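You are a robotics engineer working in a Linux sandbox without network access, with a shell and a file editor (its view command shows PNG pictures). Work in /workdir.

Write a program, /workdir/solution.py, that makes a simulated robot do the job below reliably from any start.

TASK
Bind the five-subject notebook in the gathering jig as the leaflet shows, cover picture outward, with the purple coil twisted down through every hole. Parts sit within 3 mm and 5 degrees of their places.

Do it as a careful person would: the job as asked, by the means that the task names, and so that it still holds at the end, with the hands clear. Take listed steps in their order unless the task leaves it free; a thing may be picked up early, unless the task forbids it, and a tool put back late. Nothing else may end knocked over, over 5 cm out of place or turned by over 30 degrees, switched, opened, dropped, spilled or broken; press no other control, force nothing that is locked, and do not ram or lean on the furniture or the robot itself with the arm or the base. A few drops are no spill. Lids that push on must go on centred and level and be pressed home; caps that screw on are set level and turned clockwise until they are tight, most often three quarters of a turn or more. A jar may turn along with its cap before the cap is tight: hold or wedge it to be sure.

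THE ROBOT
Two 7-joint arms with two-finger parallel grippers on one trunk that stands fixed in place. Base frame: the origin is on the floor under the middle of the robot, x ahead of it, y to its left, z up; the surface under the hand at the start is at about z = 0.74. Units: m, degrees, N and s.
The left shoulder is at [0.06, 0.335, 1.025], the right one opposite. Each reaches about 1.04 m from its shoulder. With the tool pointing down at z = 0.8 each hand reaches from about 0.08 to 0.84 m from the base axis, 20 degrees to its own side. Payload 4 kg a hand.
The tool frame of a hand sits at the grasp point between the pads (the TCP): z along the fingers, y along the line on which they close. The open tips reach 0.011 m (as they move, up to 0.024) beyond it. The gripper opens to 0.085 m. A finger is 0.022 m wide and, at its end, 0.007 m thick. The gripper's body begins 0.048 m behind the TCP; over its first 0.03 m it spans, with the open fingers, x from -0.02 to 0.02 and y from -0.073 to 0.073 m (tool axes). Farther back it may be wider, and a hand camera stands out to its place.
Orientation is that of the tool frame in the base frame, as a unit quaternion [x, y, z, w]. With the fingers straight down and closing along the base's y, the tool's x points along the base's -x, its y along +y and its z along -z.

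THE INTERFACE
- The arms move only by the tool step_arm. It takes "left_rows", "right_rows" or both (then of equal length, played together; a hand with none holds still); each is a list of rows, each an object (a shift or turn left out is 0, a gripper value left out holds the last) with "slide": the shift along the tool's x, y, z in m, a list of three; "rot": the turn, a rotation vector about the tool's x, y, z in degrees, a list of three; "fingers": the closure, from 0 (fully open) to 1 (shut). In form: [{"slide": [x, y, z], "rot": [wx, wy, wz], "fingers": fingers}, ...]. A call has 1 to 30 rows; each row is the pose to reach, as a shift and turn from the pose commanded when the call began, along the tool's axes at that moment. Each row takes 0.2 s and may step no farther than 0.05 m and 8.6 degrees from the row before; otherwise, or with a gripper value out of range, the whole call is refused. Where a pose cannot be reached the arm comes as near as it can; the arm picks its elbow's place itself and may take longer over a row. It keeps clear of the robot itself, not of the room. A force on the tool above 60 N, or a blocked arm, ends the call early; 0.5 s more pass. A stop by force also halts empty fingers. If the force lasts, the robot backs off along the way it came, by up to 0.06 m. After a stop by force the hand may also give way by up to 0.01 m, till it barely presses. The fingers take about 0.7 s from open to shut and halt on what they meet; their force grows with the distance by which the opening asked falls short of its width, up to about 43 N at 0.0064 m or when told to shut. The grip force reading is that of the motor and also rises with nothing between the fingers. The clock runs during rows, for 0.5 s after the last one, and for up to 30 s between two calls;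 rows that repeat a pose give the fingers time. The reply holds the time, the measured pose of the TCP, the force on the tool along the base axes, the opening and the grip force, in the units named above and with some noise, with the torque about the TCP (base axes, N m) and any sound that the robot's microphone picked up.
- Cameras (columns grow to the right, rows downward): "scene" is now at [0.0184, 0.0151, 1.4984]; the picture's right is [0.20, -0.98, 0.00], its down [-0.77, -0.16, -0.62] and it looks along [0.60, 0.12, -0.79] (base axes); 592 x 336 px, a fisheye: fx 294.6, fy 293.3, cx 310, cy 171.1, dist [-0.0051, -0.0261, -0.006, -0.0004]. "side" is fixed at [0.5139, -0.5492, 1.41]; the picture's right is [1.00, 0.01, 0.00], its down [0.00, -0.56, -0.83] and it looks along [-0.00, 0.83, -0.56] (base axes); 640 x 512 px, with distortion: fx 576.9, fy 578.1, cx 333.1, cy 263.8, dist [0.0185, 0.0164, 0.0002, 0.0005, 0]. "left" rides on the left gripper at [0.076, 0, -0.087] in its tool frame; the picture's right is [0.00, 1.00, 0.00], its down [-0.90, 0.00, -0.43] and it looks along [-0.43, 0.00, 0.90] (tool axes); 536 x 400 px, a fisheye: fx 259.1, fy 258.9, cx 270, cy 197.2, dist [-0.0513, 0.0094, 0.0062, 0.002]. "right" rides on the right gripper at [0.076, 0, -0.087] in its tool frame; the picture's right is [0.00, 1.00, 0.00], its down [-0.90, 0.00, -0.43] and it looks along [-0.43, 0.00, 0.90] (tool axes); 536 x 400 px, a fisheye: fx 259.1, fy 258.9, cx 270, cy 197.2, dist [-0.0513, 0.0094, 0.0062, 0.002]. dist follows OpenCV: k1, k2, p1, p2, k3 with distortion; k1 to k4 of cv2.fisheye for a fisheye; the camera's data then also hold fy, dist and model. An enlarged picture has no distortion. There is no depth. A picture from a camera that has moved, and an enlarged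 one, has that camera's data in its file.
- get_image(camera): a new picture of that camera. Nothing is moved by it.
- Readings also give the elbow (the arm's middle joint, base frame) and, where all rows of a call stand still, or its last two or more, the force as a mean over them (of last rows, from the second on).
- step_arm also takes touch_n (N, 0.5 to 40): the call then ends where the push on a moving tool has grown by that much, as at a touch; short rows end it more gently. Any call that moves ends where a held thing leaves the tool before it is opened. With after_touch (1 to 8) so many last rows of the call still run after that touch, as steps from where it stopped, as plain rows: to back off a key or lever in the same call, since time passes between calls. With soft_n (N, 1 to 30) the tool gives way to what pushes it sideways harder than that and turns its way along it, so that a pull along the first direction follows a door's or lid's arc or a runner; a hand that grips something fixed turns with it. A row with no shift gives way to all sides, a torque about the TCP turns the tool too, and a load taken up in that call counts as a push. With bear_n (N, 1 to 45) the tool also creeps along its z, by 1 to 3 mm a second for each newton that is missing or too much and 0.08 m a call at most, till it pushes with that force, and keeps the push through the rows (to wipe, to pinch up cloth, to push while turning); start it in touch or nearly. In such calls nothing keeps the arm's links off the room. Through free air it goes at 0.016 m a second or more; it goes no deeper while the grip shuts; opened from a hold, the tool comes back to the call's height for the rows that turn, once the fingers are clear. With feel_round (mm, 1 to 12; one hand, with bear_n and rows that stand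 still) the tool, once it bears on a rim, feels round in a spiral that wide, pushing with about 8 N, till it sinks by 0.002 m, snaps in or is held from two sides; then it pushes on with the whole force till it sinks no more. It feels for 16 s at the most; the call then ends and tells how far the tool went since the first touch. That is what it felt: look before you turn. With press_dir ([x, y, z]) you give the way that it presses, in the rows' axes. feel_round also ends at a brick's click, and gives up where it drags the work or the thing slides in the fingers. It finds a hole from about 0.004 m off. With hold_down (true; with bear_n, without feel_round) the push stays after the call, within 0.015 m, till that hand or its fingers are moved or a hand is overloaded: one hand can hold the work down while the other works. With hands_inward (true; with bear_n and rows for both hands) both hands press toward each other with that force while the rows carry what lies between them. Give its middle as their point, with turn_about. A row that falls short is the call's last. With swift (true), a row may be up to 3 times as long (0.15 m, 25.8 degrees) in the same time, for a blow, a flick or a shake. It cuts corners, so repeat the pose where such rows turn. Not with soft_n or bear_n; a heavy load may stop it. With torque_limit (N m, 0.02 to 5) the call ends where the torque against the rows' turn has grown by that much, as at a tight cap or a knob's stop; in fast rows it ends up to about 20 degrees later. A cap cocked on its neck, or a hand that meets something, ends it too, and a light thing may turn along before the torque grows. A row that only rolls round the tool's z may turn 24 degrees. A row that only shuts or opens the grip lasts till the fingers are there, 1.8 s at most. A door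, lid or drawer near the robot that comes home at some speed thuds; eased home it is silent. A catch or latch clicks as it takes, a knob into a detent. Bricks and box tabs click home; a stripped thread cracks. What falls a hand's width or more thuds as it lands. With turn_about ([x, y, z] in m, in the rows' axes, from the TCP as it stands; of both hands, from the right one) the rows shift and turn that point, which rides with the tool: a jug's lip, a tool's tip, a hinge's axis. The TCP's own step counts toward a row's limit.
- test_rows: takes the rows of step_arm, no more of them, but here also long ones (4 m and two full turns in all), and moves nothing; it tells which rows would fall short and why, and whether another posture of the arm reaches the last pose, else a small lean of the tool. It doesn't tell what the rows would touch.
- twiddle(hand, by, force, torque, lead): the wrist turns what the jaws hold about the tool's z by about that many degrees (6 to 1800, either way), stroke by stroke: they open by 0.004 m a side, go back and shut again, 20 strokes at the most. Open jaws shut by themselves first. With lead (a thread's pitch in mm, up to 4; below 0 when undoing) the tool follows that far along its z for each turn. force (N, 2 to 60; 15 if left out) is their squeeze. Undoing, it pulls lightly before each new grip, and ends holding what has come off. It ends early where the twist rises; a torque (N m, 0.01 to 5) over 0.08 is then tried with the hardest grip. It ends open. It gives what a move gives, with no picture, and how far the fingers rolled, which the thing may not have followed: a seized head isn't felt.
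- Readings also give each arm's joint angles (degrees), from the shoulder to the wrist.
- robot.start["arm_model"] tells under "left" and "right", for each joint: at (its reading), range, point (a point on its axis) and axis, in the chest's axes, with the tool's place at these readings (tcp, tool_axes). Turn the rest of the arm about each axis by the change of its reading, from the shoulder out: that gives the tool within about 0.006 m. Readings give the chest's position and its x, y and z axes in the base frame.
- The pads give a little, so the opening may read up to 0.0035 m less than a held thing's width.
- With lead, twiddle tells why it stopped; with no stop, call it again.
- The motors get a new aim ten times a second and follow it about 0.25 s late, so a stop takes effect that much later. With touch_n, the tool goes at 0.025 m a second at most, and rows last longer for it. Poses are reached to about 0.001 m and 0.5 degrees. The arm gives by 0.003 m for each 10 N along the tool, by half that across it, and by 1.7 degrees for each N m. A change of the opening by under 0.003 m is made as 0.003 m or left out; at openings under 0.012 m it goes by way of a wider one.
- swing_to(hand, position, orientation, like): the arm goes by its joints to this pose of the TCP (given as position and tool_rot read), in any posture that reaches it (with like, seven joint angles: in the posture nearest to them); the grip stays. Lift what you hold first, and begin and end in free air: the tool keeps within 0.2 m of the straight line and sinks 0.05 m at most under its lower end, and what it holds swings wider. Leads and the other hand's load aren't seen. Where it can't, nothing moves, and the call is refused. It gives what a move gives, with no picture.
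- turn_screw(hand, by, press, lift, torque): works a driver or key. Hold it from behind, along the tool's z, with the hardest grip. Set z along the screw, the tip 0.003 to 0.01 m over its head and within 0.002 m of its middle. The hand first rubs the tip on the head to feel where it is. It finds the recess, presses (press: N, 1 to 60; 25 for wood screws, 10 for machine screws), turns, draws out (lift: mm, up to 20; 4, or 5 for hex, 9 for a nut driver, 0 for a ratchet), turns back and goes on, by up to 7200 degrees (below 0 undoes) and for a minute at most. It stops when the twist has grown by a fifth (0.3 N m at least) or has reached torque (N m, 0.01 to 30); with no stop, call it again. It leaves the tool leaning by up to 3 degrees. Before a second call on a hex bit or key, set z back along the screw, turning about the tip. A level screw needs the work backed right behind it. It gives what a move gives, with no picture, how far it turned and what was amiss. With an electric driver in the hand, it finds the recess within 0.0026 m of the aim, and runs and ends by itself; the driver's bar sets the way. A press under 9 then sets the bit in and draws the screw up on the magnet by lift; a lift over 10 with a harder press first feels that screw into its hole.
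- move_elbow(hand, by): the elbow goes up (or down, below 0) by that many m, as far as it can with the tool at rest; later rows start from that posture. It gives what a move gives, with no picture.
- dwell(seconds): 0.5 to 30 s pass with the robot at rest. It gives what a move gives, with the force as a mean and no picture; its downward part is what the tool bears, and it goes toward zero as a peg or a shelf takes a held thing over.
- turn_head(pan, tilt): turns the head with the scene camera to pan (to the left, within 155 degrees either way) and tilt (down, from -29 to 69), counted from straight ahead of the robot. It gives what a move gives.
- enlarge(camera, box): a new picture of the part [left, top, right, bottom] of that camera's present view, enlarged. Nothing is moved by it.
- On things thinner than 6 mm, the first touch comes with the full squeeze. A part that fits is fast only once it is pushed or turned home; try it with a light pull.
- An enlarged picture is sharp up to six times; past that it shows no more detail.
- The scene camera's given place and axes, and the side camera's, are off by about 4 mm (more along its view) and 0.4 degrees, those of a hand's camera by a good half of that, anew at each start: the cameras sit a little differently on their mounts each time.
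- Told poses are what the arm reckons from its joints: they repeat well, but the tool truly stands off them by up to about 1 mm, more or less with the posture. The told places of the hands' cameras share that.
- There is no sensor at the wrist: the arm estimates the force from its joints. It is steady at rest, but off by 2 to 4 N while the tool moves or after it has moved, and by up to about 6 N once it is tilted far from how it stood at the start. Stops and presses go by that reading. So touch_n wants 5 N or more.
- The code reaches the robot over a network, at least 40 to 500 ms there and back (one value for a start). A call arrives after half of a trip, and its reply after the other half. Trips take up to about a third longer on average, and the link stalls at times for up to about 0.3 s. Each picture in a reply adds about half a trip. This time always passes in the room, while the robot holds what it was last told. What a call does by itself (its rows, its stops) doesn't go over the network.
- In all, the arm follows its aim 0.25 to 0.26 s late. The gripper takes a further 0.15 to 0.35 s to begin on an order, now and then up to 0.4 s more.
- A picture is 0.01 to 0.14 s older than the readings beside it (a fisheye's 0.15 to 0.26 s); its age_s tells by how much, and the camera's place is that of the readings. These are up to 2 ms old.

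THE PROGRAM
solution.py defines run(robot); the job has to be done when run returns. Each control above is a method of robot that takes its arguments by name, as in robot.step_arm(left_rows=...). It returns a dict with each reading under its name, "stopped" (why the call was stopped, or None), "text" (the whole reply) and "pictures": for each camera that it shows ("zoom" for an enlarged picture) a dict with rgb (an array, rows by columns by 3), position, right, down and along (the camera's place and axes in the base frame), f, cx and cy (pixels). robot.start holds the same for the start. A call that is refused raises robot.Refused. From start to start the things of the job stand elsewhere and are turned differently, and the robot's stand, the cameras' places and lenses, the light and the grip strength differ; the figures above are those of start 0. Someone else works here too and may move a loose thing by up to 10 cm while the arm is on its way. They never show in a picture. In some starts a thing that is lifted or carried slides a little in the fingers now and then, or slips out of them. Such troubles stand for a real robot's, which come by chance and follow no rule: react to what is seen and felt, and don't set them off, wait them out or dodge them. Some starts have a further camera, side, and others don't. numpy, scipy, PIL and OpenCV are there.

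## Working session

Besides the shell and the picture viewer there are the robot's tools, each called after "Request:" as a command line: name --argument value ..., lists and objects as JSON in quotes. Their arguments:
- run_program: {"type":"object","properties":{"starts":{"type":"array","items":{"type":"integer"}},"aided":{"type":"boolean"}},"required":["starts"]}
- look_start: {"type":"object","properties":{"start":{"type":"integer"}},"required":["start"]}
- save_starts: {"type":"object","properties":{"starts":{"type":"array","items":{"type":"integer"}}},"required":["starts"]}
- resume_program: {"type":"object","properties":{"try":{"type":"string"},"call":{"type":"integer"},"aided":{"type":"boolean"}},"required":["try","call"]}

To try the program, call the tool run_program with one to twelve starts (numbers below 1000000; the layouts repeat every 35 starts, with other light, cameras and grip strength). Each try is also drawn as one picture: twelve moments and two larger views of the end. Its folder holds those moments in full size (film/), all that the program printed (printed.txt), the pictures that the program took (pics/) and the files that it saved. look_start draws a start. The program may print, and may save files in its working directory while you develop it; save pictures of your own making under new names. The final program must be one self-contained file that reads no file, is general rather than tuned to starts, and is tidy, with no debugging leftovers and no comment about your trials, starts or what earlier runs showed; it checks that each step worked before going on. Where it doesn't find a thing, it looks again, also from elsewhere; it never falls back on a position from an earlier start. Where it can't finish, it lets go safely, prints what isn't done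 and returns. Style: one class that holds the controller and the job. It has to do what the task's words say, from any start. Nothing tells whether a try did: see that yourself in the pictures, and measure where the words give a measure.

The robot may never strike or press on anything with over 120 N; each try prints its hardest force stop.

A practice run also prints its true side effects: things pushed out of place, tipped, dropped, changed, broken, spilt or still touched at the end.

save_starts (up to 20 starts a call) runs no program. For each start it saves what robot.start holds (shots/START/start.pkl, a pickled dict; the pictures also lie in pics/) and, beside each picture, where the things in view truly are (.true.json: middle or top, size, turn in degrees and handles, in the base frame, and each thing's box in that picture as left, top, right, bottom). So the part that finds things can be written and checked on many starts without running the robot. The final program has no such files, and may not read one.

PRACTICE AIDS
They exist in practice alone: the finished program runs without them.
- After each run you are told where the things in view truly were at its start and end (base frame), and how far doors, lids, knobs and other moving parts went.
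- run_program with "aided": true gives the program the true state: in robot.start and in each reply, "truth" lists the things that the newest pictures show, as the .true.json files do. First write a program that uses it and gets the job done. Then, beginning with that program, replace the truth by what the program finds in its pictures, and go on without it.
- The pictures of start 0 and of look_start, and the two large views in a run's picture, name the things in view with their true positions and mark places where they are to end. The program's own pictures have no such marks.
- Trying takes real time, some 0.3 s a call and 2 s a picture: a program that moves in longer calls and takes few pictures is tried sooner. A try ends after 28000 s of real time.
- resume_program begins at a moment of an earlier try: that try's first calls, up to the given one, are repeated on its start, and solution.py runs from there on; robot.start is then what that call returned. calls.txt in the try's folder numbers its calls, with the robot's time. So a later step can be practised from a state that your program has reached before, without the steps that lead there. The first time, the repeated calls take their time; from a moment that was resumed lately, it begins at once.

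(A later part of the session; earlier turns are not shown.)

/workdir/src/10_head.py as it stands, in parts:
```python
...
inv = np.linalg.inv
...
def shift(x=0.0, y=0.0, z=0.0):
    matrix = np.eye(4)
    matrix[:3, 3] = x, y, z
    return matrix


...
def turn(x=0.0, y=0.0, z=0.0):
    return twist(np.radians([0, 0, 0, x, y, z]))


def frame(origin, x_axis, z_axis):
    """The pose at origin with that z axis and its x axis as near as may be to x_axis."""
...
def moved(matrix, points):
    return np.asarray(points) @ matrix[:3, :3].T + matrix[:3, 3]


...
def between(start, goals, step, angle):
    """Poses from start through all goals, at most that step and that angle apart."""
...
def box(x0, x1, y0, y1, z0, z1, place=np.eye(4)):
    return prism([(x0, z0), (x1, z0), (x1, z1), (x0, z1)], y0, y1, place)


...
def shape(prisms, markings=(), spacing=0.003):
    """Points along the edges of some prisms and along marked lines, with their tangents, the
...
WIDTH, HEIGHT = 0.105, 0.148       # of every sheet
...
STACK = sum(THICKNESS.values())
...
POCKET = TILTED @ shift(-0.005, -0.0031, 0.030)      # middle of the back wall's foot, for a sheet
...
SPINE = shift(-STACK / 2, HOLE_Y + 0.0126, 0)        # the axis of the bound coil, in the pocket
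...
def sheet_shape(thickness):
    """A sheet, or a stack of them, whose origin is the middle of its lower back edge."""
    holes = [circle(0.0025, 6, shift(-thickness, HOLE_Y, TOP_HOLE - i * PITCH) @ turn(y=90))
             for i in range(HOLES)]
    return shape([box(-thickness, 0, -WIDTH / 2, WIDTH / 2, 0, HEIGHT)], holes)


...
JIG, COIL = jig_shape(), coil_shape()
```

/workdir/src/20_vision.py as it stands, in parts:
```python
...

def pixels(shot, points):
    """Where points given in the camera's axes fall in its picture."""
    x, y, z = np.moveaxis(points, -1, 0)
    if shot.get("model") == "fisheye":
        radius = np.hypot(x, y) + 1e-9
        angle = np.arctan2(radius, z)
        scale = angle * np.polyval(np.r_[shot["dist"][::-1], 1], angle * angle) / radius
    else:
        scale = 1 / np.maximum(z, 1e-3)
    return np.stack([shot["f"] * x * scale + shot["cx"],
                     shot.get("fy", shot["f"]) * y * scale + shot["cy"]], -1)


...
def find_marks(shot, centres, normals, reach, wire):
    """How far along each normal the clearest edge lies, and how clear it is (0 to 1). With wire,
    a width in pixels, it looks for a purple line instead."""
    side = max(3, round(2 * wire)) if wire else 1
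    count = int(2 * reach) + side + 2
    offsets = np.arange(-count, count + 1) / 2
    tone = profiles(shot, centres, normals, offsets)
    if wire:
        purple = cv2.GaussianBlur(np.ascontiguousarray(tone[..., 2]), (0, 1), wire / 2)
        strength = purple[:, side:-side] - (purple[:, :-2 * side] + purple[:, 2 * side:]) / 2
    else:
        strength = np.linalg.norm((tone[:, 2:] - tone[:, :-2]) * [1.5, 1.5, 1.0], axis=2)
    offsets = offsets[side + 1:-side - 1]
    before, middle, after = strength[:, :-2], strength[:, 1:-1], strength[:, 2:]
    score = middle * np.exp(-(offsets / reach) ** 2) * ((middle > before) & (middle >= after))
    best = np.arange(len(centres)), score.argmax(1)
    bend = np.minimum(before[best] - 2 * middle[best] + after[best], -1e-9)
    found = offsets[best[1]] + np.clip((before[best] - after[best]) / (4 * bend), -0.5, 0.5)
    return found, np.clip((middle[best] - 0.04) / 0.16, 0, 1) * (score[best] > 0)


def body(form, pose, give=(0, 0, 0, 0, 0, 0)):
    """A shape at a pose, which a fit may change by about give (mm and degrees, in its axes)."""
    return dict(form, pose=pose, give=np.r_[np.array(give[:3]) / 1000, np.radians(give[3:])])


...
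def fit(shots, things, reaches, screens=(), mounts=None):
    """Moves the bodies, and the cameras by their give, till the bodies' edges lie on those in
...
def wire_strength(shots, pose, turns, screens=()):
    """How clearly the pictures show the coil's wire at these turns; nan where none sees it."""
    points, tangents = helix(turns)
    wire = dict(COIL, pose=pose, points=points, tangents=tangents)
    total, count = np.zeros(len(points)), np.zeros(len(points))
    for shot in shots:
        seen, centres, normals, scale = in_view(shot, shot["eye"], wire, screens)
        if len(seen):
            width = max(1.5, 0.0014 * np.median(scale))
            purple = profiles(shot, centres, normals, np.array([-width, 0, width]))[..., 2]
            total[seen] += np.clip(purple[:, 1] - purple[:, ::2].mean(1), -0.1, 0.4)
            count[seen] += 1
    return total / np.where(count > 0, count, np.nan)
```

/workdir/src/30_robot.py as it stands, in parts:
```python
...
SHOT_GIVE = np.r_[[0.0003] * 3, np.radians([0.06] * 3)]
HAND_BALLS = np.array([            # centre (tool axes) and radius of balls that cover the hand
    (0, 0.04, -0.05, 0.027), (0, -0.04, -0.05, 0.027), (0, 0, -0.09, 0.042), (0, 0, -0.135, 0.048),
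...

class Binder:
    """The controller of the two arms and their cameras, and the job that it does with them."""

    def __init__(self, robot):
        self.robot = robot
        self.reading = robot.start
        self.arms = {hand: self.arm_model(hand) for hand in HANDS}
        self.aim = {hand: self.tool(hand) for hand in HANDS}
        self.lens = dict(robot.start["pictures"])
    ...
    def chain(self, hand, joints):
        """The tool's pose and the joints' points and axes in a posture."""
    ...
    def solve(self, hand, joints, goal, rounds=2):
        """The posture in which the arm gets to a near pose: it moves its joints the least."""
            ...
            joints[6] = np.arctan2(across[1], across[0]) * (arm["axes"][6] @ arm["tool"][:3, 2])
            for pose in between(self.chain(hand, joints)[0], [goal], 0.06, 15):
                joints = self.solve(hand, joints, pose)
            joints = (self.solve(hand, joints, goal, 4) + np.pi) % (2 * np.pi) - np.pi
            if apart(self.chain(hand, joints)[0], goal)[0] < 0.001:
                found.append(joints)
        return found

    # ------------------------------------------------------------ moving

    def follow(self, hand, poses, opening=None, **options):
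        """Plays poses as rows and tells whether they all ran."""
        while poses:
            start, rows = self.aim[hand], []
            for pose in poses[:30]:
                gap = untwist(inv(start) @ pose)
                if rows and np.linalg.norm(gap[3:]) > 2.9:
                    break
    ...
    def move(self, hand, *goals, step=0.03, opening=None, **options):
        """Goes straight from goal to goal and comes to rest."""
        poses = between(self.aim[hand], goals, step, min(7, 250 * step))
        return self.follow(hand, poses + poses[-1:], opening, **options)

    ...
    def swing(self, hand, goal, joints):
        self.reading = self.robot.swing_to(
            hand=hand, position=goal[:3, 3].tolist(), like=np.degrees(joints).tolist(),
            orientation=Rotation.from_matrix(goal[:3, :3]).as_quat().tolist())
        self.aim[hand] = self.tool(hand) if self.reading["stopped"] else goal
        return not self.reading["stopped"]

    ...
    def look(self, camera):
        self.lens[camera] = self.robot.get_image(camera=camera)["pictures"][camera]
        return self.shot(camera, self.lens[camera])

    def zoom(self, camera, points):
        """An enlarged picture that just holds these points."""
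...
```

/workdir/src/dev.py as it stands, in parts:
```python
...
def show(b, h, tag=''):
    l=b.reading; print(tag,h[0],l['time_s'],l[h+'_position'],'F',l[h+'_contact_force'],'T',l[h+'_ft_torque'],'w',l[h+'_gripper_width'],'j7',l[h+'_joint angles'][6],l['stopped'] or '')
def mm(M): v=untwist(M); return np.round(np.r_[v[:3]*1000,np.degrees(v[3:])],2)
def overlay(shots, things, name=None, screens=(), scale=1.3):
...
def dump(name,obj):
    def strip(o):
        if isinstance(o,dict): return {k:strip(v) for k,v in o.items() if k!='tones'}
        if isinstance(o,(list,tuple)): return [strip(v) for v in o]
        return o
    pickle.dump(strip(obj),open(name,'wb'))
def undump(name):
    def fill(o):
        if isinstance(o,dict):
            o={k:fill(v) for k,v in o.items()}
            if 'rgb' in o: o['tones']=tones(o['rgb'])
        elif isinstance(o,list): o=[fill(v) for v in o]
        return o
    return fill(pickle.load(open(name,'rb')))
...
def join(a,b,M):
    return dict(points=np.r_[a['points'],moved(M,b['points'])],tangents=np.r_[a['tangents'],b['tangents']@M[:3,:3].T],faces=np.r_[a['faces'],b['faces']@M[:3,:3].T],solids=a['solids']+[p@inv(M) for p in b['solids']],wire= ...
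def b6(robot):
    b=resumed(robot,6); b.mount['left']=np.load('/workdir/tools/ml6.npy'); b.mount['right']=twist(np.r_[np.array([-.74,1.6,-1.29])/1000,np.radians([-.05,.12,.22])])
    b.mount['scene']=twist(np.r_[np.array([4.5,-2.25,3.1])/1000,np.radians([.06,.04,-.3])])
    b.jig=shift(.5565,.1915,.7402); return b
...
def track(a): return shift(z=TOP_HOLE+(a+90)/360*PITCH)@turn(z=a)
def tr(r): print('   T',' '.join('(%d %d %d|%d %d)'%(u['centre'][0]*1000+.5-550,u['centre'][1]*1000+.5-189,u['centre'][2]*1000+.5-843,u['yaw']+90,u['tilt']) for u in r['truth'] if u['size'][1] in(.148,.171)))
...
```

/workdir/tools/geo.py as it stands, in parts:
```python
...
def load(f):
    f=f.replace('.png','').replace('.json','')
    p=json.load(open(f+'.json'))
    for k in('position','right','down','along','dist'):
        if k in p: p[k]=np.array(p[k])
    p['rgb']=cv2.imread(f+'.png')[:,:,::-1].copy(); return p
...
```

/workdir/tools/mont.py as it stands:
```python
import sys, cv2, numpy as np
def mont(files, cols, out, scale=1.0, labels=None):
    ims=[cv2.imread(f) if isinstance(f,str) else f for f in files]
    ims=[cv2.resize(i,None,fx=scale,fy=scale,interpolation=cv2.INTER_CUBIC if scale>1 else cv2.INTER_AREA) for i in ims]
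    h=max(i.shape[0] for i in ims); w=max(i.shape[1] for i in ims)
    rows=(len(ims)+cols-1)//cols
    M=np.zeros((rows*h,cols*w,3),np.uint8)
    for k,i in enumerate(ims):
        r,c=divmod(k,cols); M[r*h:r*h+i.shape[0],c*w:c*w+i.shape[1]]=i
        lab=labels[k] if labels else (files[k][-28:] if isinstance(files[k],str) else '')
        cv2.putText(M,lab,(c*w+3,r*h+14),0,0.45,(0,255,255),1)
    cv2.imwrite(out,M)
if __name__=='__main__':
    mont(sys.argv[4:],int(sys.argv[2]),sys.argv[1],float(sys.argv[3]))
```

View /workdir/runs/017_start6/film.png

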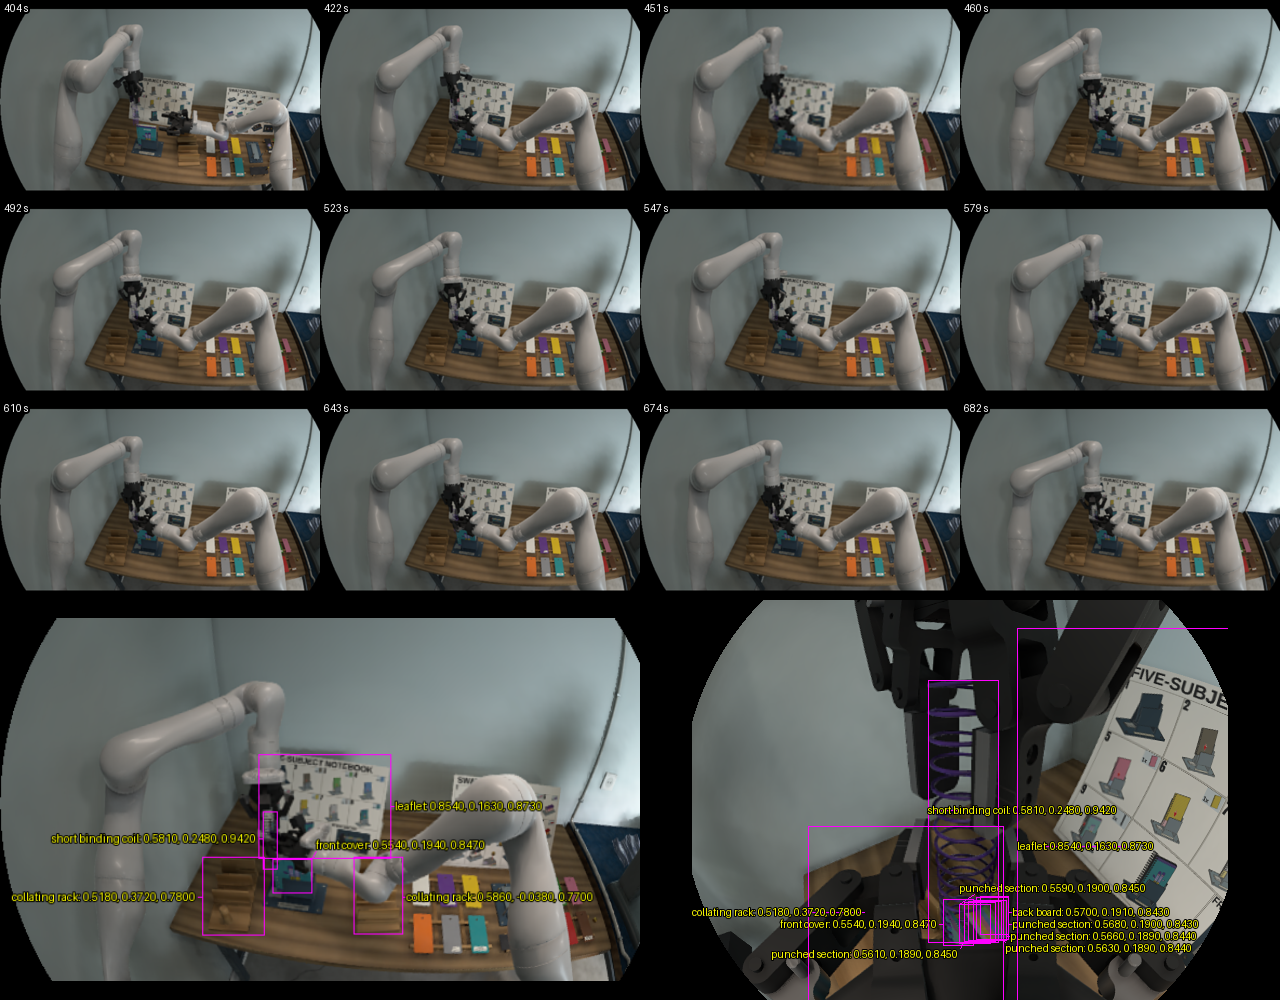

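```bash
cd /workdir; ls runs/017_start6/pics | head -80; cat src/x7.py; cat tools/exp1.py
```

```text
214_zoom.json
214_zoom.png
215_zoom.json
215_zoom.png
216_scene.json
216_scene.png
218_zoom.json
218_zoom.png
219_zoom.json
219_zoom.png
220_scene.json
220_scene.png
222_zoom.json
222_zoom.png
223_zoom.json
223_zoom.png
224_scene.json
224_scene.png
233_zoom.json
233_zoom.png
234_zoom.json
234_zoom.png
235_scene.json
235_scene.png
237_zoom.json
237_zoom.png
238_zoom.json
238_zoom.png
239_scene.json
239_scene.png
247_zoom.json
247_zoom.png
248_zoom.json
248_zoom.png
249_scene.json
249_scene.png
251_zoom.json
251_zoom.png
252_zoom.json
252_zoom.png
253_scene.json
253_scene.png
261_zoom.json
261_zoom.png
262_zoom.json
262_zoom.png
263_scene.json
263_scene.png
265_zoom.json
265_zoom.png
266_zoom.json
266_zoom.png
267_scene.json
267_scene.png
275_zoom.json
275_zoom.png
276_zoom.json
276_zoom.png
277_scene.json
277_scene.png
279_zoom.json
279_zoom.png
280_zoom.json
280_zoom.png
281_scene.json
281_scene.png
289_zoom.json
289_zoom.png
290_zoom.json
290_zoom.png
291_scene.json
291_scene.png
293_zoom.json
293_zoom.png
294_zoom.json
294_zoom.png
295_scene.json
295_scene.png
303_zoom.json
303_zoom.png
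def run(robot):
    b=b6(robot); h='left'
    d=undump('/workdir/runs/011_start6/d.pkl'); Rel=d['Rel']
    S=b.jig@POCKET@SPINE; ims=[]; SR=shift(.5575,.1925,.7398)@POCKET@SPINE
    def R(dl): dl=np.radians(dl); return frame((0,0,0),(0,0,1),(0,np.cos(dl),-np.sin(dl)))
    PIN=SR@shift(0,-.06,.146)@R(30); HOLD=SR@turn(z=-27)@shift(0,-.004,.178)@R(5); MID=SR@shift(0,-.05,.19)@R(25); MID2=SR@turn(z=-27)@shift(0,-.04,.185)@R(8)
    b.aim['right']=PIN; a=-720
    def pic(): ims.append(b.zoom('right',moved(S,box(-.02,.02,-.03,.02,.10,.19)))['rgb']); tr(robot.get_image(camera='scene'))
    def turnto(g,a0,a1): b.follow(h,[g(x) for x in np.linspace(a0,a1,int(abs(a0-a1)/7)+2)[1:]]+[g(a1)]); show(b,h,str(a1))
    for k in range(4):
        if k<1:
            b.grip('right',.042); b.move('right',MID,MID2,HOLD,step=.015); b.grip('right',.027); show(b,'right','hold')
        b.grip(h,.045)
        pic()
        top=TOP_HOLE+(a+90)/360*PITCH+COIL_LENGTH
        def g(x): return S@shift(z=top-.012+x/360*PITCH)@turn(z=-40+x)@Rel
        def gb(x,up): return S@shift(z=top-.012+up)@turn(z=-40+x)@Rel
        if k>=1: b.move(h,gb(-340,.02),opening=.06)
        b.follow(h,[gb(x,.02*(k>=1)) for x in np.linspace(-340,0,20)]); b.move(h,g(0)); tr(robot.get_image(camera='scene')); b.grip(h,.027); show(b,h,'regrip')
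        if k<1:
            b.grip('right',.042); b.move('right',MID2,MID,PIN,step=.015); b.grip('right',.0135)
        pic()
        turnto(g,0,-340); a-=340; print('a',a,(a+180)%360-180); pic()
    sheet_of(ims,'o.png',6); dump('d.pkl',dict(a=a,Rel=Rel,aim=b.aim))
def Rx(a): return Rot.from_euler('x',a,degrees=True).as_matrix()
def Ry(a): return Rot.from_euler('y',a,degrees=True).as_matrix()
def Rz(a): return Rot.from_euler('z',a,degrees=True).as_matrix()
def T(p=(0,0,0),R=np.eye(3)):
    M=np.eye(4); M[:3,:3]=R; M[:3,3]=p; return M
def pr(M): return M[:3,3].copy(),M[:3,:3].copy()
D0=np.diag([-1.,1,-1])
def grasp(th,side,depth=0.012):
    t=np.radians(th); z=-np.array([0,np.sin(t),np.cos(t)]); xx=side*np.array([0,np.cos(t),-np.sin(t)])
    return T(np.array([0,0,0.148-depth])-0.024*z,np.stack([xx,np.cross(z,xx),z],1))
def path(x,h,Ms,step=0.03,ang=7):
    out=[]; cur=x.cmd[h]
    for M in Ms: out+=x.line(h,*pr(M),step=step,ang=ang,start=cur); cur=out[-1]
    return out
def clo(w): return float(np.clip(1-w/0.085,0,1))
def swing(x,h,M,like):
    t=x.last['time_s']
    x.last=x.r.swing_to(hand=h,position=M[:3,3].tolist(),orientation=Rot.from_matrix(M[:3,:3]).as_quat().tolist(),like=list(like)); x.cmd[h]=pr(M); x.show(h,'swing %.1f'%(x.last['time_s']-t))
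def postures(k,M,j7):
    out=[]
    p,R=pr(M); S=k.pt[1]; W=p-0.3095*R[:,2]; az=np.degrees(np.arctan2(W[1]-S[1],W[0]-S[0]))*np.sign(k.ax[0][2])
    for sw in(0,-25,25,-50,50):
      for j7 in(-120,0,120):
        q=np.radians([az,35,0,65,0,70,j7]); p0,R0,_,_=k.fk(q); rv=Rot.from_matrix(R0.T@R).as_rotvec()
        if np.linalg.norm(rv)>1.6: continue
        q[2]=np.radians(sw); p0,R0,_,_=k.fk(q); rv=Rot.from_matrix(R0.T@R).as_rotvec()
        for t in np.linspace(0,1,8): q=k.step(q,p0+(p-p0)*t,R0@Rot.from_rotvec(rv*t).as_matrix(),it=4,lam=1e-3)
        q=k.step(q,p,R); q[6]=(q[6]+np.pi)%(2*np.pi)-np.pi
        if np.linalg.norm(k.fk(q)[0]-p)<1e-3: out.append(q); break
    return out
def simulate(k,q,Ms,wall):
    m=1e9; cur=k.fk(q)[:2]
    for M in Ms:
        p,R=pr(M); p0,R0=cur; rv=Rot.from_matrix(R0.T@R).as_rotvec(); n=int(max(np.linalg.norm(p-p0)/.04,np.linalg.norm(rv)/.15))+1
        for t in np.arange(1,n+1)/n:
            q=k.step(q,p0+(p-p0)*t,R0@Rot.from_rotvec(rv*t).as_matrix(),it=3); P=k.fk(q)[2]
            m=min(m,np.min(np.r_[q-k.lim[:,0],k.lim[:,1]-q])*0.15,wall-0.065-P[3][1],wall-0.05-P[5][1])
        cur=p,R
    return m
TH=dict(back=.002,cover=.002)
def stack(x,robot,JIG):
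    K={h:Kin(robot.start,h) for h in('left','right')}
    tr=robot.start['truth']; sh=[t for t in tr if t['size'][:2]==[0.105,0.148]]
    L=sorted([t for t in sh if t['centre'][1]>JIG[1]],key=lambda t:t['centre'][0]); Rr=sorted([t for t in sh if t['centre'][1]<JIG[1]],key=lambda t:t['centre'][0])
    order=[('back',Rr[1]),('green',L[2]),('blue',Rr[3]),('pink',L[0]),('yellow',Rr[0]),('white',Rr[2]),('cover',L[1])]
    PK=T([JIG[0],JIG[1],.74],Ry(10))@T([-.005,-.0556+.0525,.030])
    park={'left':T([.33,.27,1.10],Rz(90)@D0),'right':T([.36,-.28,1.10],Rz(-90)@D0)}
    for h in park: swing(x,h,park[h],np.degrees(postures(K[h],park[h],0)[0]))
    used=0;prev=None
    for i,(name,t) in enumerate(order):
        S=T(t['centre'],Rz(t['yaw']+90)@Ry(10))@T([0,0,-.074]); tk=TH.get(name,.0023)
        best=[]
        for h in K:
          for th in(0,15,-15,30,-30,45,-45):
            for side in(1,-1):
              if side*th>20: continue
              for f0,f2 in((3,15),(6,30),(6,45)):
                G=grasp(th,side); g=S@T(R=Ry(-f0))
                n=-used-tk/2-0.0007; rel=0.012+0.011*abs(np.sin(np.radians(th)))+0.003
                pre=S@T([-.003,0,.04],Ry(-f0-8))@T([0.02,0,0])
                W=[S@T([-.02,0,.10],Ry(-f0-f2/2)),S@T([0,0,.03],Ry(-f0)),g,S@T([0,0,.018],Ry(-f0)),S@T([-.002,0,.06],Ry(-f0-f2/4)),S@T([-.02,0,.185],Ry(-f2)),
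                   PK@T([-.04,.003,.175],Ry(-f2)),PK@T([n-.004,.003,.085],Ry(-f2/4)),PK@T([n,.002,.066],Ry(-2)),PK@T([n,.002,.04],Ry(-.5)),PK@T([n,.002,rel]),PK@T([n,-.0005,rel]),PK@T([n-.01,0,rel+.04],Ry(-5))]
                W=[w@G for w in W]
                d=max(np.linalg.norm(w[:3,3]-0.3095*w[:3,2]-K[h].pt[1]) for w in W)
                if d<0.725: best.append((abs(th)/45*.02+f2/45*.01+max(0,d-.69),h,th,side,f0,f2,W,d))
        best.sort(key=lambda b:b[0]); ch=None
        for b in best:
            c=[(simulate(K[b[1]],q,b[6],JIG[1]+.355),q) for q in postures(K[b[1]],b[6][0],0)]
            c=[z for z in c if z[0]>0.02]
            if c: ch=b; q=c[0][1]; break
        _,h,th,side,f0,f2,W,d=ch; print('##',name,h,th,side,f0,f2,round(d,3),np.round(np.degrees(q)))
        if prev and prev!=h: swing(x,prev,park[prev],np.degrees(postures(K[prev],park[prev],0)[0]))
        prev=h
        swing(x,h,W[0],np.degrees(q))
        x.play(h,path(x,h,W[1:2]),clo(.04)); x.play(h,path(x,h,W[2:3],.015)); x.show(h,'at')
        x.grip(h,1.0); x.show(h,'shut')
        x.play(h,path(x,h,W[3:4],.006)+x.line(h,*pr(W[4]),step=.015,start=pr(W[3]))); x.show(h,'lift')
        x.play(h,path(x,h,W[5:9])); x.show(h,'entry')
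        if i in(0,3,6): x.zoom('scene',PK[:3,3]+[0,0,.12],.26)
        x.play(h,path(x,h,W[9:11],.006)+[pr(W[11])]*2); x.show(h,'in')
        x.grip(h,clo(.016)); x.play(h,path(x,h,W[12:]))
        print([(u['name'],u['centre'],u['yaw'],u['tilt']) for u in x.r.get_image(camera='scene')['truth'] if abs(u['centre'][1]-JIG[1])<.06 and u['size'][1]==.148])
        used+=tk
    swing(x,prev,park[prev],np.degrees(postures(K[prev],park[prev],0)[0]))
    x.zoom('scene',PK[:3,3]+[0,0,.08],.2); x.zoom('side',PK[:3,3]+[0,0,.08],.2)
```

```bash
cd /workdir; python3 - <<'E'
import re
s=open('src/30_robot.py').read()
a=s.index('HAND_BALLS = '); b=s.index('class Binder')
s=s[:a]+'''

def hand_balls(opening):
    """Centres (tool axes) and radii of balls that cover a hand; the first four are the pads'."""
    w = 1000 * opening
    pairs = [(0, w / 2 + 5, 12, 12), (0, w / 2 + 6, -6, 12), (0, w / 2 + 18, -24 - 0.1 * w, 19),
             (0, 46 + 0.22 * w, -48 - 0.12 * w, 13), (0, 52 + 0.12 * w, -64 - 0.25 * w, 14),
             (0, 18, -66, 24), (0, 20, -88, 25), (58, 22, -151, 29)]
    singles = [(-42, 0, -102, 27), (80, 0, -99, 21), (52, 0, -116, 14), (0, 0, -118, 43),
               (0, 0, -160, 44), (0, 0, -205, 45), (0, 0, -255, 46)]
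    return np.array([(x, side * y, z, r) for x, y, z, r in pairs for side in (1, -1)] + singles) / 1000


def block(place, x0, x1, y0, y1, z0, z1):
    """A box to keep clear of: the way into its axes, and its half sizes."""
    low, high = np.array([x0, y0, z0]), np.array([x1, y1, z1])
    return inv(place @ shift(*(low + high) / 2)), (high - low) / 2


def room_left(balls, blocks, others=()):
    """The least distance of some balls from blocks and from other balls."""
    least = np.inf
    if len(blocks):
        into, half = map(np.array, zip(*blocks))
        local = np.einsum("bij,nj->nbi", into[:, :3, :3], balls[:, :3]) + into[:, :3, 3]
        outside = np.linalg.norm((np.abs(local) - half).clip(0), axis=2)
        least = (outside - balls[:, 3:]).min()
    if len(others):
        spans = np.linalg.norm(balls[:, None, :3] - others[:, :3], axis=2)
        least = min(least, (spans - balls[:, 3:] - others[:, 3]).min())
    return least


'''+s[b:]
s=s.replace('''    # ------------------------------------------------------------ moving
''','''    def balls(self, hand, joints, opening):
        """Balls that cover an arm in a posture: those of its hand, then wrist, elbow and links."""
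        pose, points, _ = self.chain(hand, joints)
        balls = hand_balls(opening)
        balls[:, :3] = moved(pose, balls[:, :3])
        return np.r_[balls, np.c_[np.linspace(points[5], points[3], 6), [0.055] + [0.05] * 4 + [0.062]],
                     np.c_[np.linspace(points[3], points[1], 7)[1:5], [0.055] * 4]]

    def play(self, hand, joints, goals):
        """The postures through which rows would take an arm, as far as it can follow them."""
        low, high = self.arms[hand]["range"].T
        postures = []
        for pose in between(self.chain(hand, joints)[0], goals, 0.03, 10):
            joints = self.solve(hand, joints, pose)
            if (joints < low + 0.04).any() or (joints > high - 0.04).any() or joints[3] < 0.25:
                return None
            postures.append(joints)
        return postures

    # ------------------------------------------------------------ moving
''')
open('src/30_robot.py','w').write(s)
E
cat > tools/g1.py <<'E'
import sys,pickle
src=''.join(open('/workdir/src/'+f).read() for f in('10_head.py','20_vision.py','30_robot.py','dev.py')); exec(src)
class R: pass
r=R(); r.start=pickle.load(open('/workdir/shots/6/start.pkl','rb')); b=Binder(r)
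def grasp(z,az,beta,cam=1,g=0.005):
    be=np.radians(beta)
    return shift(z=z)@turn(z=az)@frame((0,0,0),cam*np.array([-np.cos(be),0,np.sin(be)]),(-np.sin(be),0,-np.cos(be)))@shift(z=-g)
for jx in(.558,.608,.658):
  for jy in(.142,.242):
    J=shift(jx,jy,.74); S=J@POCKET@SPINE
    blocks=[block(J,-1,1,.355,1,-1,2),block(J,-1,1,-1,1,-1,0)]
    stack=[block(J@POCKET,-STACK,0,-WIDTH/2,WIDTH/2,0,HEIGHT)]
    HOLD=S@grasp(.172,-135,82,-1,.008)
    qs=b.postures('right',HOLD)
    print(jx,jy,[np.round(np.degrees(q)) for q in qs[:2]], 'stack',room_left(b.balls('right',qs[0],.036),stack))
    rb=b.balls('right',qs[0],.036)
    for z in(.283,.25,.215):
      out=[]
      for beta in(0,15,25,35,45):
        best=(0,)
        for q in b.postures('left',S@grasp(z,-180,beta))[:3]:
            ends=[];mc=1
            for d in(10,-10):
                p=q;az=-180;e=None
                while abs(az+180)<=90:
                    ps=b.play('left',p,[S@grasp(z,az,beta)])
                    if not ps: break
                    c=room_left(b.balls('left',ps[-1],.045),blocks,rb)
                    if c<.004: break
                    p=ps[-1]; e=az; az+=d
                ends.append(e)
            if None not in ends: best=max(best,(ends[0]-ends[1],ends[0],ends[1],int(np.degrees(q[2]))))
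        out.append((beta,best))
      print('   ',z,out)
E
time python3 tools/g1.py
```

```text
0.558 0.142 [array([ 48.,  47.,   6., 110.,   4., -52., 167.]), array([ 57.,  48.,  19., 110.,   7., -53., 155.])] stack 0.009954562394175779
    0.283 [(0, (180, -90, -270, 18)), (15, (180, -90, -270, 19)), (25, (170, -100, -270, 20)), (35, (170, -100, -270, 21)), (45, (170, -100, -270, 25))]
    0.25 [(0, (180, -90, -270, 18)), (15, (180, -90, -270, 19)), (25, (180, -90, -270, 19)), (35, (180, -90, -270, 21)), (45, (170, -90, -260, 25))]
    0.215 [(0, (180, -90, -270, 18)), (15, (180, -90, -270, 18)), (25, (180, -90, -270, 19)), (35, (110, -160, -270, 21)), (45, (10, -170, -180, 27))]
0.558 0.242 [array([ 69.,  55.,  27.,  94.,   0., -40., 150.]), array([ 73.,  56.,  33.,  95.,   3., -40., 143.])] stack 0.00995456239417489
    0.283 [(0, (180, -90, -270, 19)), (15, (180, -90, -270, 19)), (25, (180, -90, -270, 18)), (35, (180, -90, -270, 18)), (45, (180, -90, -270, 18))]
    0.25 [(0, (180, -90, -270, 19)), (15, (180, -90, -270, 18)), (25, (180, -90, -270, 18)), (35, (180, -90, -270, 17)), (45, (180, -90, -270, 17))]
    0.215 [(0, (180, -90, -270, 19)), (15, (180, -90, -270, 18)), (25, (180, -90, -270, 17)), (35, (110, -160, -270, 17)), (45, (10, -170, -180, 16))]
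0.608 0.142 [array([ 35.,  50.,  -8., 102.,   6., -46., 176.]), array([ 44.,  49.,   6., 102.,  10., -47., 163.])] stack 0.009954562394176556
    0.283 [(0, (0,)), (15, (150, -120, -270, 18)), (25, (160, -110, -270, 19)), (35, (160, -110, -270, 20)), (45, (160, -110, -270, 22))]
    0.25 [(0, (180, -90, -270, 17)), (15, (170, -100, -270, 18)), (25, (170, -100, -270, 19)), (35, (170, -100, -270, 20)), (45, (140, -100, -240, 22))]
    0.215 [(0, (180, -90, -270, 17)), (15, (180, -90, -270, 18)), (25, (180, -90, -270, 18)), (35, (110, -160, -270, 19)), (45, (10, -170, -180, 23))]
0.608 0.242 [array([ 57.,  55.,  14.,  87.,   2., -36., 159.]), array([ 61.,  56.,  22.,  87.,   5., -36., 151.])] stack 0.009954562394175446
    0.283 [(0, (0,)), (15, (170, -100, -270, 18)), (25, (170, -100, -270, 18)), (35, (170, -100, -270, 17)), (45, (180, -90, -270, 16))]
    0.25 [(0, (180, -90, -270, 18)), (15, (180, -90, -270, 18)), (25, (180, -90, -270, 17)), (35, (180, -90, -270, 16)), (45, (180, -90, -270, 15))]
    0.215 [(0, (180, -90, -270, 18)), (15, (180, -90, -270, 17)), (25, (180, -90, -270, 17)), (35, (110, -160, -270, 16)), (45, (10, -170, -180, 14))]
0.658 0.142 [array([  25.,   54.,  -20.,   93.,    9.,  -39., -176.]), array([ 32.,  53.,  -7.,  93.,  13., -40., 171.])] stack 0.009954562394175446
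    0.283 [(0, (0,)), (15, (80, -150, -230, 18)), (25, (120, -130, -250, 18)), (35, (140, -120, -260, 19)), (45, (150, -120, -270, 20))]
    0.25 [(0, (0,)), (15, (120, -130, -250, 18)), (25, (140, -120, -260, 18)), (35, (150, -120, -270, 19)), (45, (130, -110, -240, 20))]
    0.215 [(0, (0,)), (15, (140, -120, -260, 17)), (25, (160, -110, -270, 18)), (35, (110, -160, -270, 18)), (45, (10, -170, -180, 20))]
0.658 0.242 [array([ 46.,  58.,   2.,  78.,   5., -31., 167.]), array([ 50.,  58.,  10.,  78.,   8., -32., 158.])] stack 0.009954562394170783
    0.283 [(0, (0,)), (15, (100, -130, -230, 18)), (25, (130, -120, -250, 17)), (35, (170, -90, -260, 16)), (45, (160, -110, -270, 15))]
    0.25 [(0, (0,)), (15, (130, -120, -250, 17)), (25, (150, -110, -260, 17)), (35, (160, -100, -260, 16)), (45, (160, -100, -260, 14))]
    0.215 [(0, (0,)), (15, (160, -100, -260, 17)), (25, (170, -100, -270, 16)), (35, (110, -160, -270, 15)), (45, (10, -170, -180, 13))]
real	0m7.620s
user	0m7.622s
sys	0m0.047s
```

```bash
cd /workdir; cat >> src/dev.py <<'E'
def grasp(z,az,beta,cam=1,g=0.005):
    be=np.radians(beta)
    return shift(z=z)@turn(z=az)@frame((0,0,0),cam*np.array([-np.cos(be),0,np.sin(be)]),(-np.sin(be),0,-np.cos(be)))@shift(z=-g)
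E
cat > src/x10.py <<'E'
def run(robot):
    b=b6(robot); h='left'
    d=undump('/workdir/runs/009_start6/d.pkl'); H0,off=d['H'],d['off']
    S=b.jig@POCKET@SPINE; SR=shift(.5575,.1925,.7398)@POCKET@SPINE
    a=-46; b.aim[h]=S@shift(*off)@track(a)@inv(H0); H=H0@shift(-.0005,.0001,0)
    show(b,'right'); print(b.reading['right_joint angles'])
    HOLD=SR@grasp(.172,-125,82,-1,.008); PRE=shift(0,-.03,.06)@HOLD@shift(z=-.12)
    b.move('right',shift(-.03,-.10,.08)@b.aim['right'],opening=.045)
    qs=[q for q in b.postures('right',PRE) if b.play('right',q,[HOLD])]; print([np.degrees(q).round() for q in qs])
    q=min(qs,key=lambda q:abs(q[6])+.3*abs(q[2]))
    blocks=[block(b.jig@POCKET,-STACK,0,-WIDTH/2,WIDTH/2,0,HEIGHT),block(b.jig,-1,1,-1,1,-1,0.06)]
    print([round(room_left(b.balls('right',p,.045),blocks,b.balls('left',b.joints('left'),.03)),3) for p in np.linspace(b.joints('right'),q,15)])
    b.swing('right',PRE,q); show(b,'right')
    s=[b.look('right')]
    b.move('right',HOLD@shift(z=-.04)); b.move('right',HOLD,step=.015); show(b,'right'); print(b.reading['right_joint angles'])
    s+=[b.look('right'),b.zoom('right',moved(SR,box(-.02,.02,-.03,.02,.06,.17))),b.look('scene')]
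    tr(robot.get_image(camera='scene'))
    dump('d.pkl',dict(a=a,H=H,aim=b.aim,s=s))
E
cat > mk.sh <<'E'
#!/bin/bash
cd /workdir/src; cat 10_head.py 20_vision.py 30_robot.py "$@" > ../solution.py; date
E
chmod +x mk.sh; ./mk.sh dev.py x10.py
```

```text
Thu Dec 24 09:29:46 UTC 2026
```

Request:
resume_program --try "009_start6" --call 168 --aided true

```text
start 6: the program ran to its end; ended at 421 s after 9 calls; force stops 0; side effects: nb coil is still touched; picture: runs/018_start6/film.png
truly, at the start (base frame, m): back board middle [0.565, -0.041, 0.829], turned -82.0 degrees; punched section middle [0.619, 0.389, 0.829], turned -81.0 degrees; punched section middle [0.688, -0.024, 0.829], turned -82.0 degrees; punched section middle [0.497, 0.369, 0.829], turned -81.0 degrees; punched section middle [0.504, -0.05, 0.829], turned -82.0 degrees; punched section middle [0.627, -0.032, 0.829], turned -82.0 degrees; front cover middle [0.559, 0.379, 0.829], turned -81.0 degrees; short binding coil middle [0.422, 0.357, 0.837], turned -81.0 degrees; collating rack middle [0.518, 0.372, 0.78], turned -81.0 degrees; sample board middle [0.463, -0.178, 0.755], turned -90.0 degrees; collating rack middle [0.586, -0.038, 0.77], turned -82.0 degrees; sample board middle [0.463, -0.26, 0.755], turned -90.0 degrees; sample board middle [0.619, -0.178, 0.755], turned -91.0 degrees; drying rack middle [0.541, -0.26, 0.747], turned -90.0 degrees; sample board middle [0.619, -0.26, 0.755], turned -89.0 degrees; sample board middle [0.463, -0.342, 0.755], turned -91.0 degrees
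truly, at the end (base frame, m): back board middle [0.57, 0.19, 0.843], turned -90.0 degrees; punched section middle [0.568, 0.19, 0.843], turned -90.0 degrees; punched section middle [0.566, 0.19, 0.844], turned -90.0 degrees; punched section middle [0.563, 0.19, 0.844], turned -90.0 degrees; punched section middle [0.561, 0.19, 0.845], turned -90.0 degrees; punched section middle [0.559, 0.19, 0.845], turned -90.0 degrees; front cover middle [0.556, 0.189, 0.845], turned -90.0 degrees; short binding coil middle [0.59, 0.247, 0.995], turned -134.0 degrees; collating rack middle [0.518, 0.372, 0.78], turned -81.0 degrees; leaflet middle [0.854, 0.163, 0.873], turned -97.0 degrees; collating rack middle [0.586, -0.038, 0.77], turned -82.0 degrees
 r 405.4 [0.5786, 0.1051, 0.9572] F [-1.0, 0.3, -3.1] T [0.11, 0.08, -0.17] w 0.0853 j7 -25.7 
[-3.2, 70.2, -29.9, 85.3, 93.0, -66.6, -25.7]
[array([  -7.,   49.,  -62.,  123.,    0.,  -43., -145.]), array([   0.,   40.,  -48.,  124.,   11.,  -44., -164.]), array([ -10.,   53.,  -68.,  123.,   -5.,  -44., -136.]), array([ 26.,  31., -10., 124.,  26., -51., 165.]), array([ -10.,   55.,  -70.,  123.,   -6.,  -44., -133.])]
[np.float64(0.153), np.float64(0.157), np.float64(0.141), np.float64(0.128), np.float64(0.119), np.float64(0.115), np.float64(0.114), np.float64(0.111), np.float64(0.102), np.float64(0.094), np.float64(0.086), np.float64(0.081), np.float64(0.082), np.float64(0.091), np.float64(0.101)]
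 r 414.0 [0.5108, 0.1131, 1.0309] F [-0.4, -0.3, -2.8] T [-0.05, -0.17, 0.03] w 0.0452 j7 -130.8 
 r 418.4 [0.5756, 0.2405, 0.9424] F [-0.8, -1.1, -2.6] T [-0.11, -0.04, 0.05] w 0.0452 j7 -126.9 
[7.9, 71.4, -62.2, 99.8, -3.4, -42.1, -126.9]
   T (20 1 0|0 80) (18 1 0|0 80) (16 1 1|0 80) (13 1 1|0 80) (11 1 2|0 80) (9 1 2|0 80) (6 0 2|0 80) (40 58 152|-44 83)
```

```bash
cd /workdir; ls runs/018*/pics; cat runs/018*/calls.txt | tail -14
```

```text
213_right.json
213_right.png
216_right.json
216_right.png
217_zoom.json
217_zoom.png
218_scene.json
218_scene.png
219_scene.json
219_scene.png
164 401.0 s enlarge
165 402.9 s step_arm
166 403.3 s enlarge
167 403.9 s enlarge
168 405.4 s step_arm
169 407.6 s step_arm
170 414.0 s swing_to
171 414.4 s get_image
172 416.7 s step_arm
173 418.4 s step_arm
174 418.9 s get_image
175 419.4 s enlarge
176 420.1 s get_image
177 420.7 s get_image
```

```bash
cd /workdir; P=runs/018_start6/pics; python3 tools/mont.py v/a.png 2 1.4 $P/213_right.png $P/216_right.png $P/217_zoom.png $P/218_scene.png
```

```text
(no output)
```

View /workdir/v/a.png

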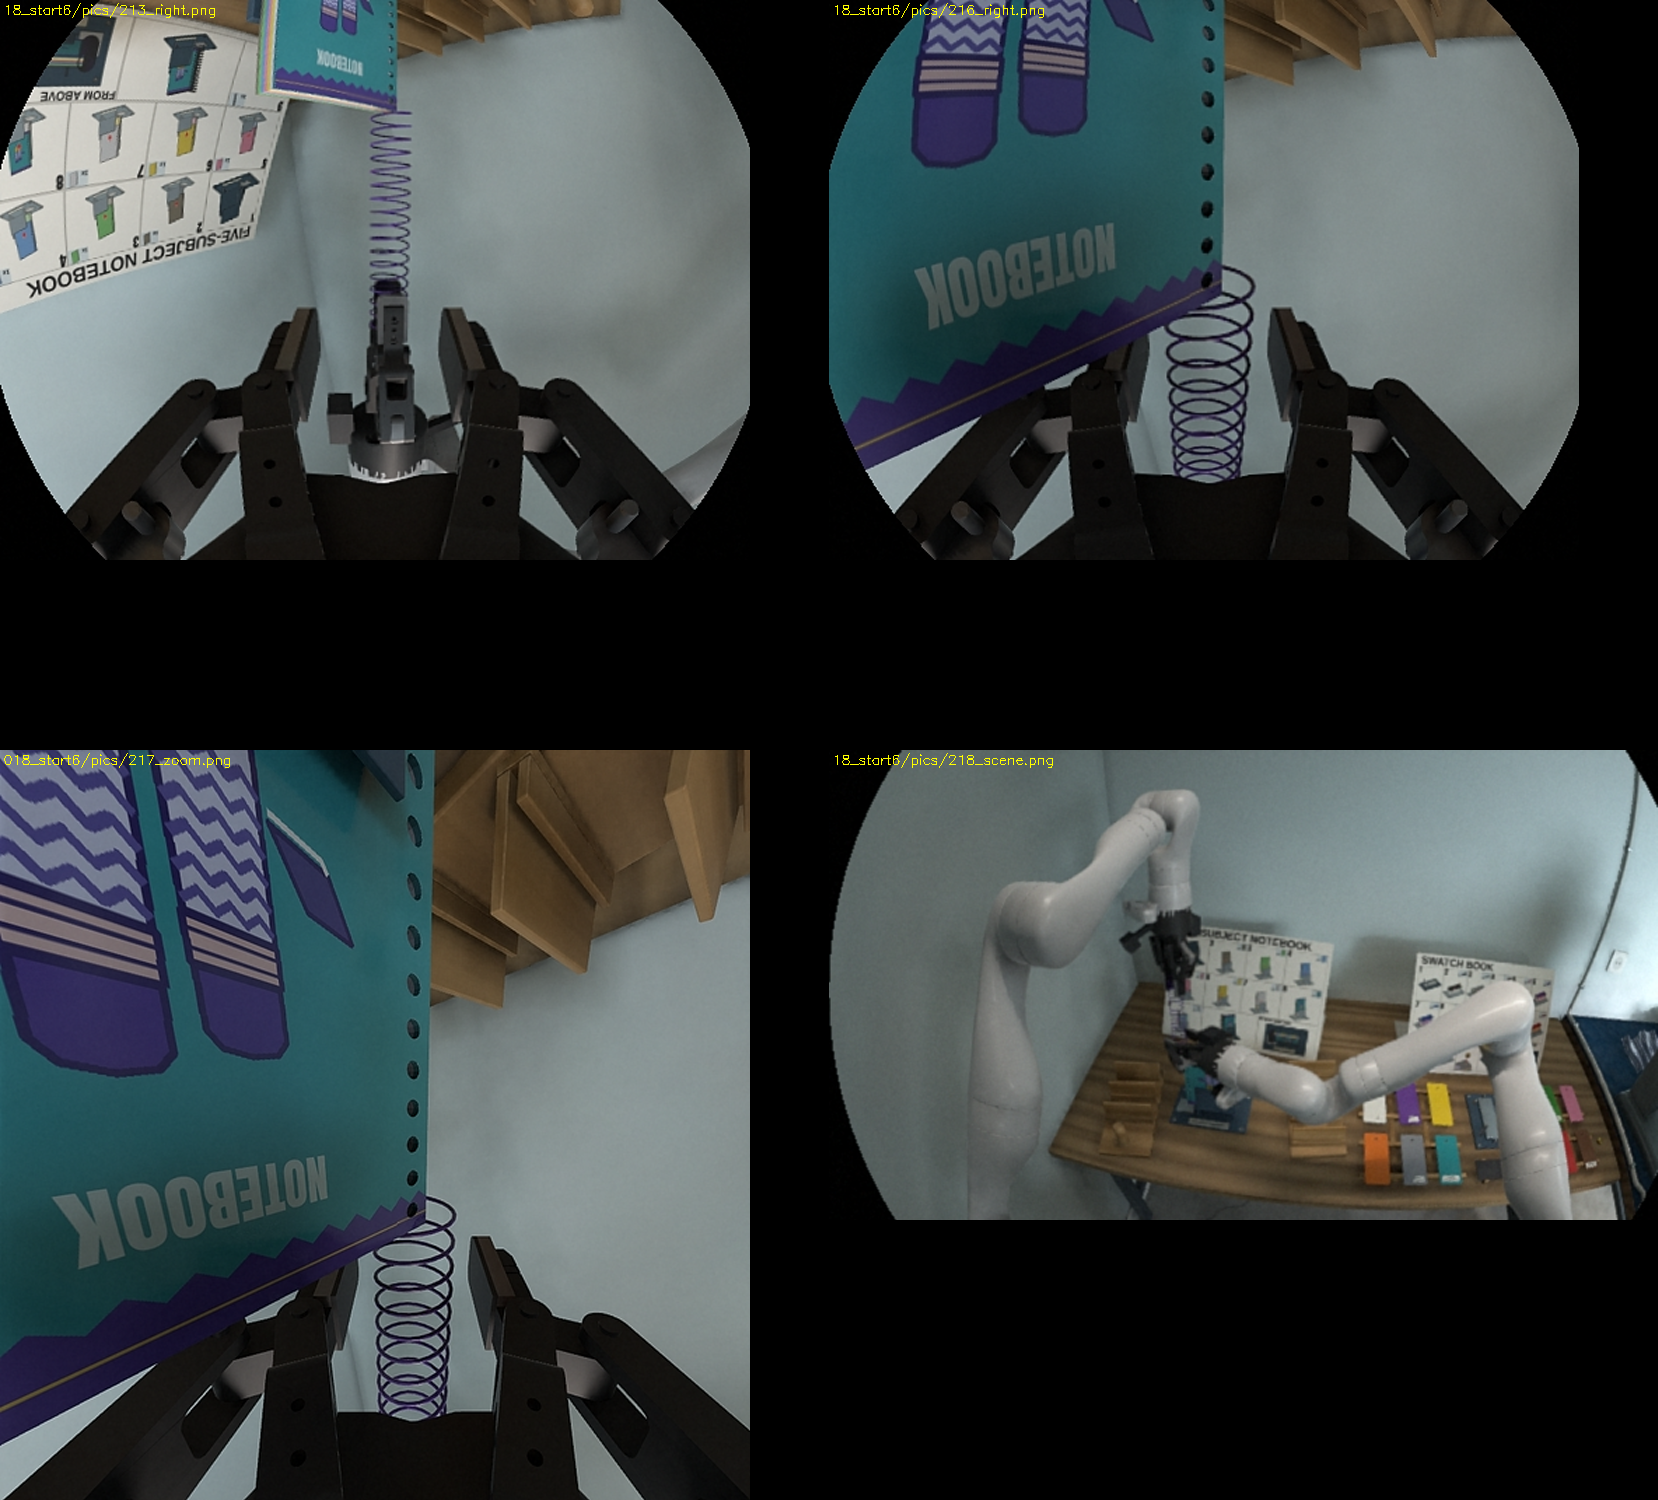

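```bash
cd /workdir; python3 - <<'E'
s=open('src/20_vision.py').read()
s=s.replace("np.ascontiguousarray(tone[..., 2]), (0, 1), wire / 2)","np.float32(tone @ WIRE_TONE), (0, 1), wire / 2)")
s=s.replace("np.array([-width, 0, width]))[..., 2]","np.array([-width, 0, width])) @ WIRE_TONE")
s=s.replace("def pixels(shot, points):","WIRE_TONE = np.array([-0.5, 0, 1])           # the coil's wire is dark and purple\n\n\ndef pixels(shot, points):")
open('src/20_vision.py','w').write(s)
E
cat > tools/lib.py <<'E'
import sys,pickle,glob,time,os
exec(''.join(open('/workdir/src/'+f).read() for f in sorted(os.listdir('/workdir/src')) if f[0].isdigit())+open('/workdir/src/dev.py').read())
class Fake:
    class Refused(Exception): pass
def fake(n):
    r=Fake(); r.start=pickle.load(open(f'/workdir/shots/{n}/start.pkl','rb')); return Binder(r)
E
cat > tools/g2.py <<'E'
exec(open('/workdir/tools/lib.py').read())
d=undump('runs/018_start6/d.pkl'); s=d['s']; JR=shift(.5575,.1925,.7398); SR=JR@POCKET@SPINE
ims=[]
for sh in s[:3]:
    cover=body(sheet_shape(.0018),JR@POCKET@shift(-STACK+.0018),(2,2,2,1,1,1))
    coil=body(COIL,SR@track(-46),(3,3,3,2,2,.1)); sh['give']=SHOT_GIVE*.1
    rest=body(sheet_shape(STACK-.0025),JR@POCKET); jig=body(JIG,JR)
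    t=time.time(); fit([sh],[cover,coil],[3,2,1.2,.8,.6],screens=[rest,jig]); 
    print(mm(inv(JR@POCKET@shift(-STACK+.0018))@cover['pose']),cover['support'],mm(inv(SR@track(-46))@coil['pose']),mm(inv(SR)@coil['pose']@inv(track(-46))@shift(z=.141)),coil['support'],time.time()-t)
    ims.append(overlay([sh],[cover,coil],screens=[rest,jig],scale=1.6))
H=max(i.shape[0] for i in ims); cv2.imwrite('v/a.png',np.concatenate([np.pad(i,((0,H-i.shape[0]),(0,0),(0,0))) for i in ims[1:]],1))
E
python3 tools/g2.py
```

```text
[-0.84  0.93 -1.18  0.    0.68 -0.21] 0.7654320987654321 [ 0.18  2.07 -0.6  -0.38  0.11 -0.  ] [  1.61   1.31 140.4   -0.18   0.35  -0.  ] 0.7266666666666667 0.024003267288208008
[ 0.53  1.63 -0.18  0.06  0.43  0.09] 0.9824561403508771 [-0.26  2.55  0.08  0.18  0.33  0.  ] [  1.65   1.97 141.08   0.36   0.1    0.  ] 0.5838509316770186 0.022506237030029297
[ 0.71  1.55 -0.12  0.06  0.34  0.28] 1.0 [-0.33  2.47  0.12  0.19  0.32 -0.  ] [  1.55   1.96 141.12   0.36   0.08  -0.  ] 0.6713780918727915 0.020371198654174805
```

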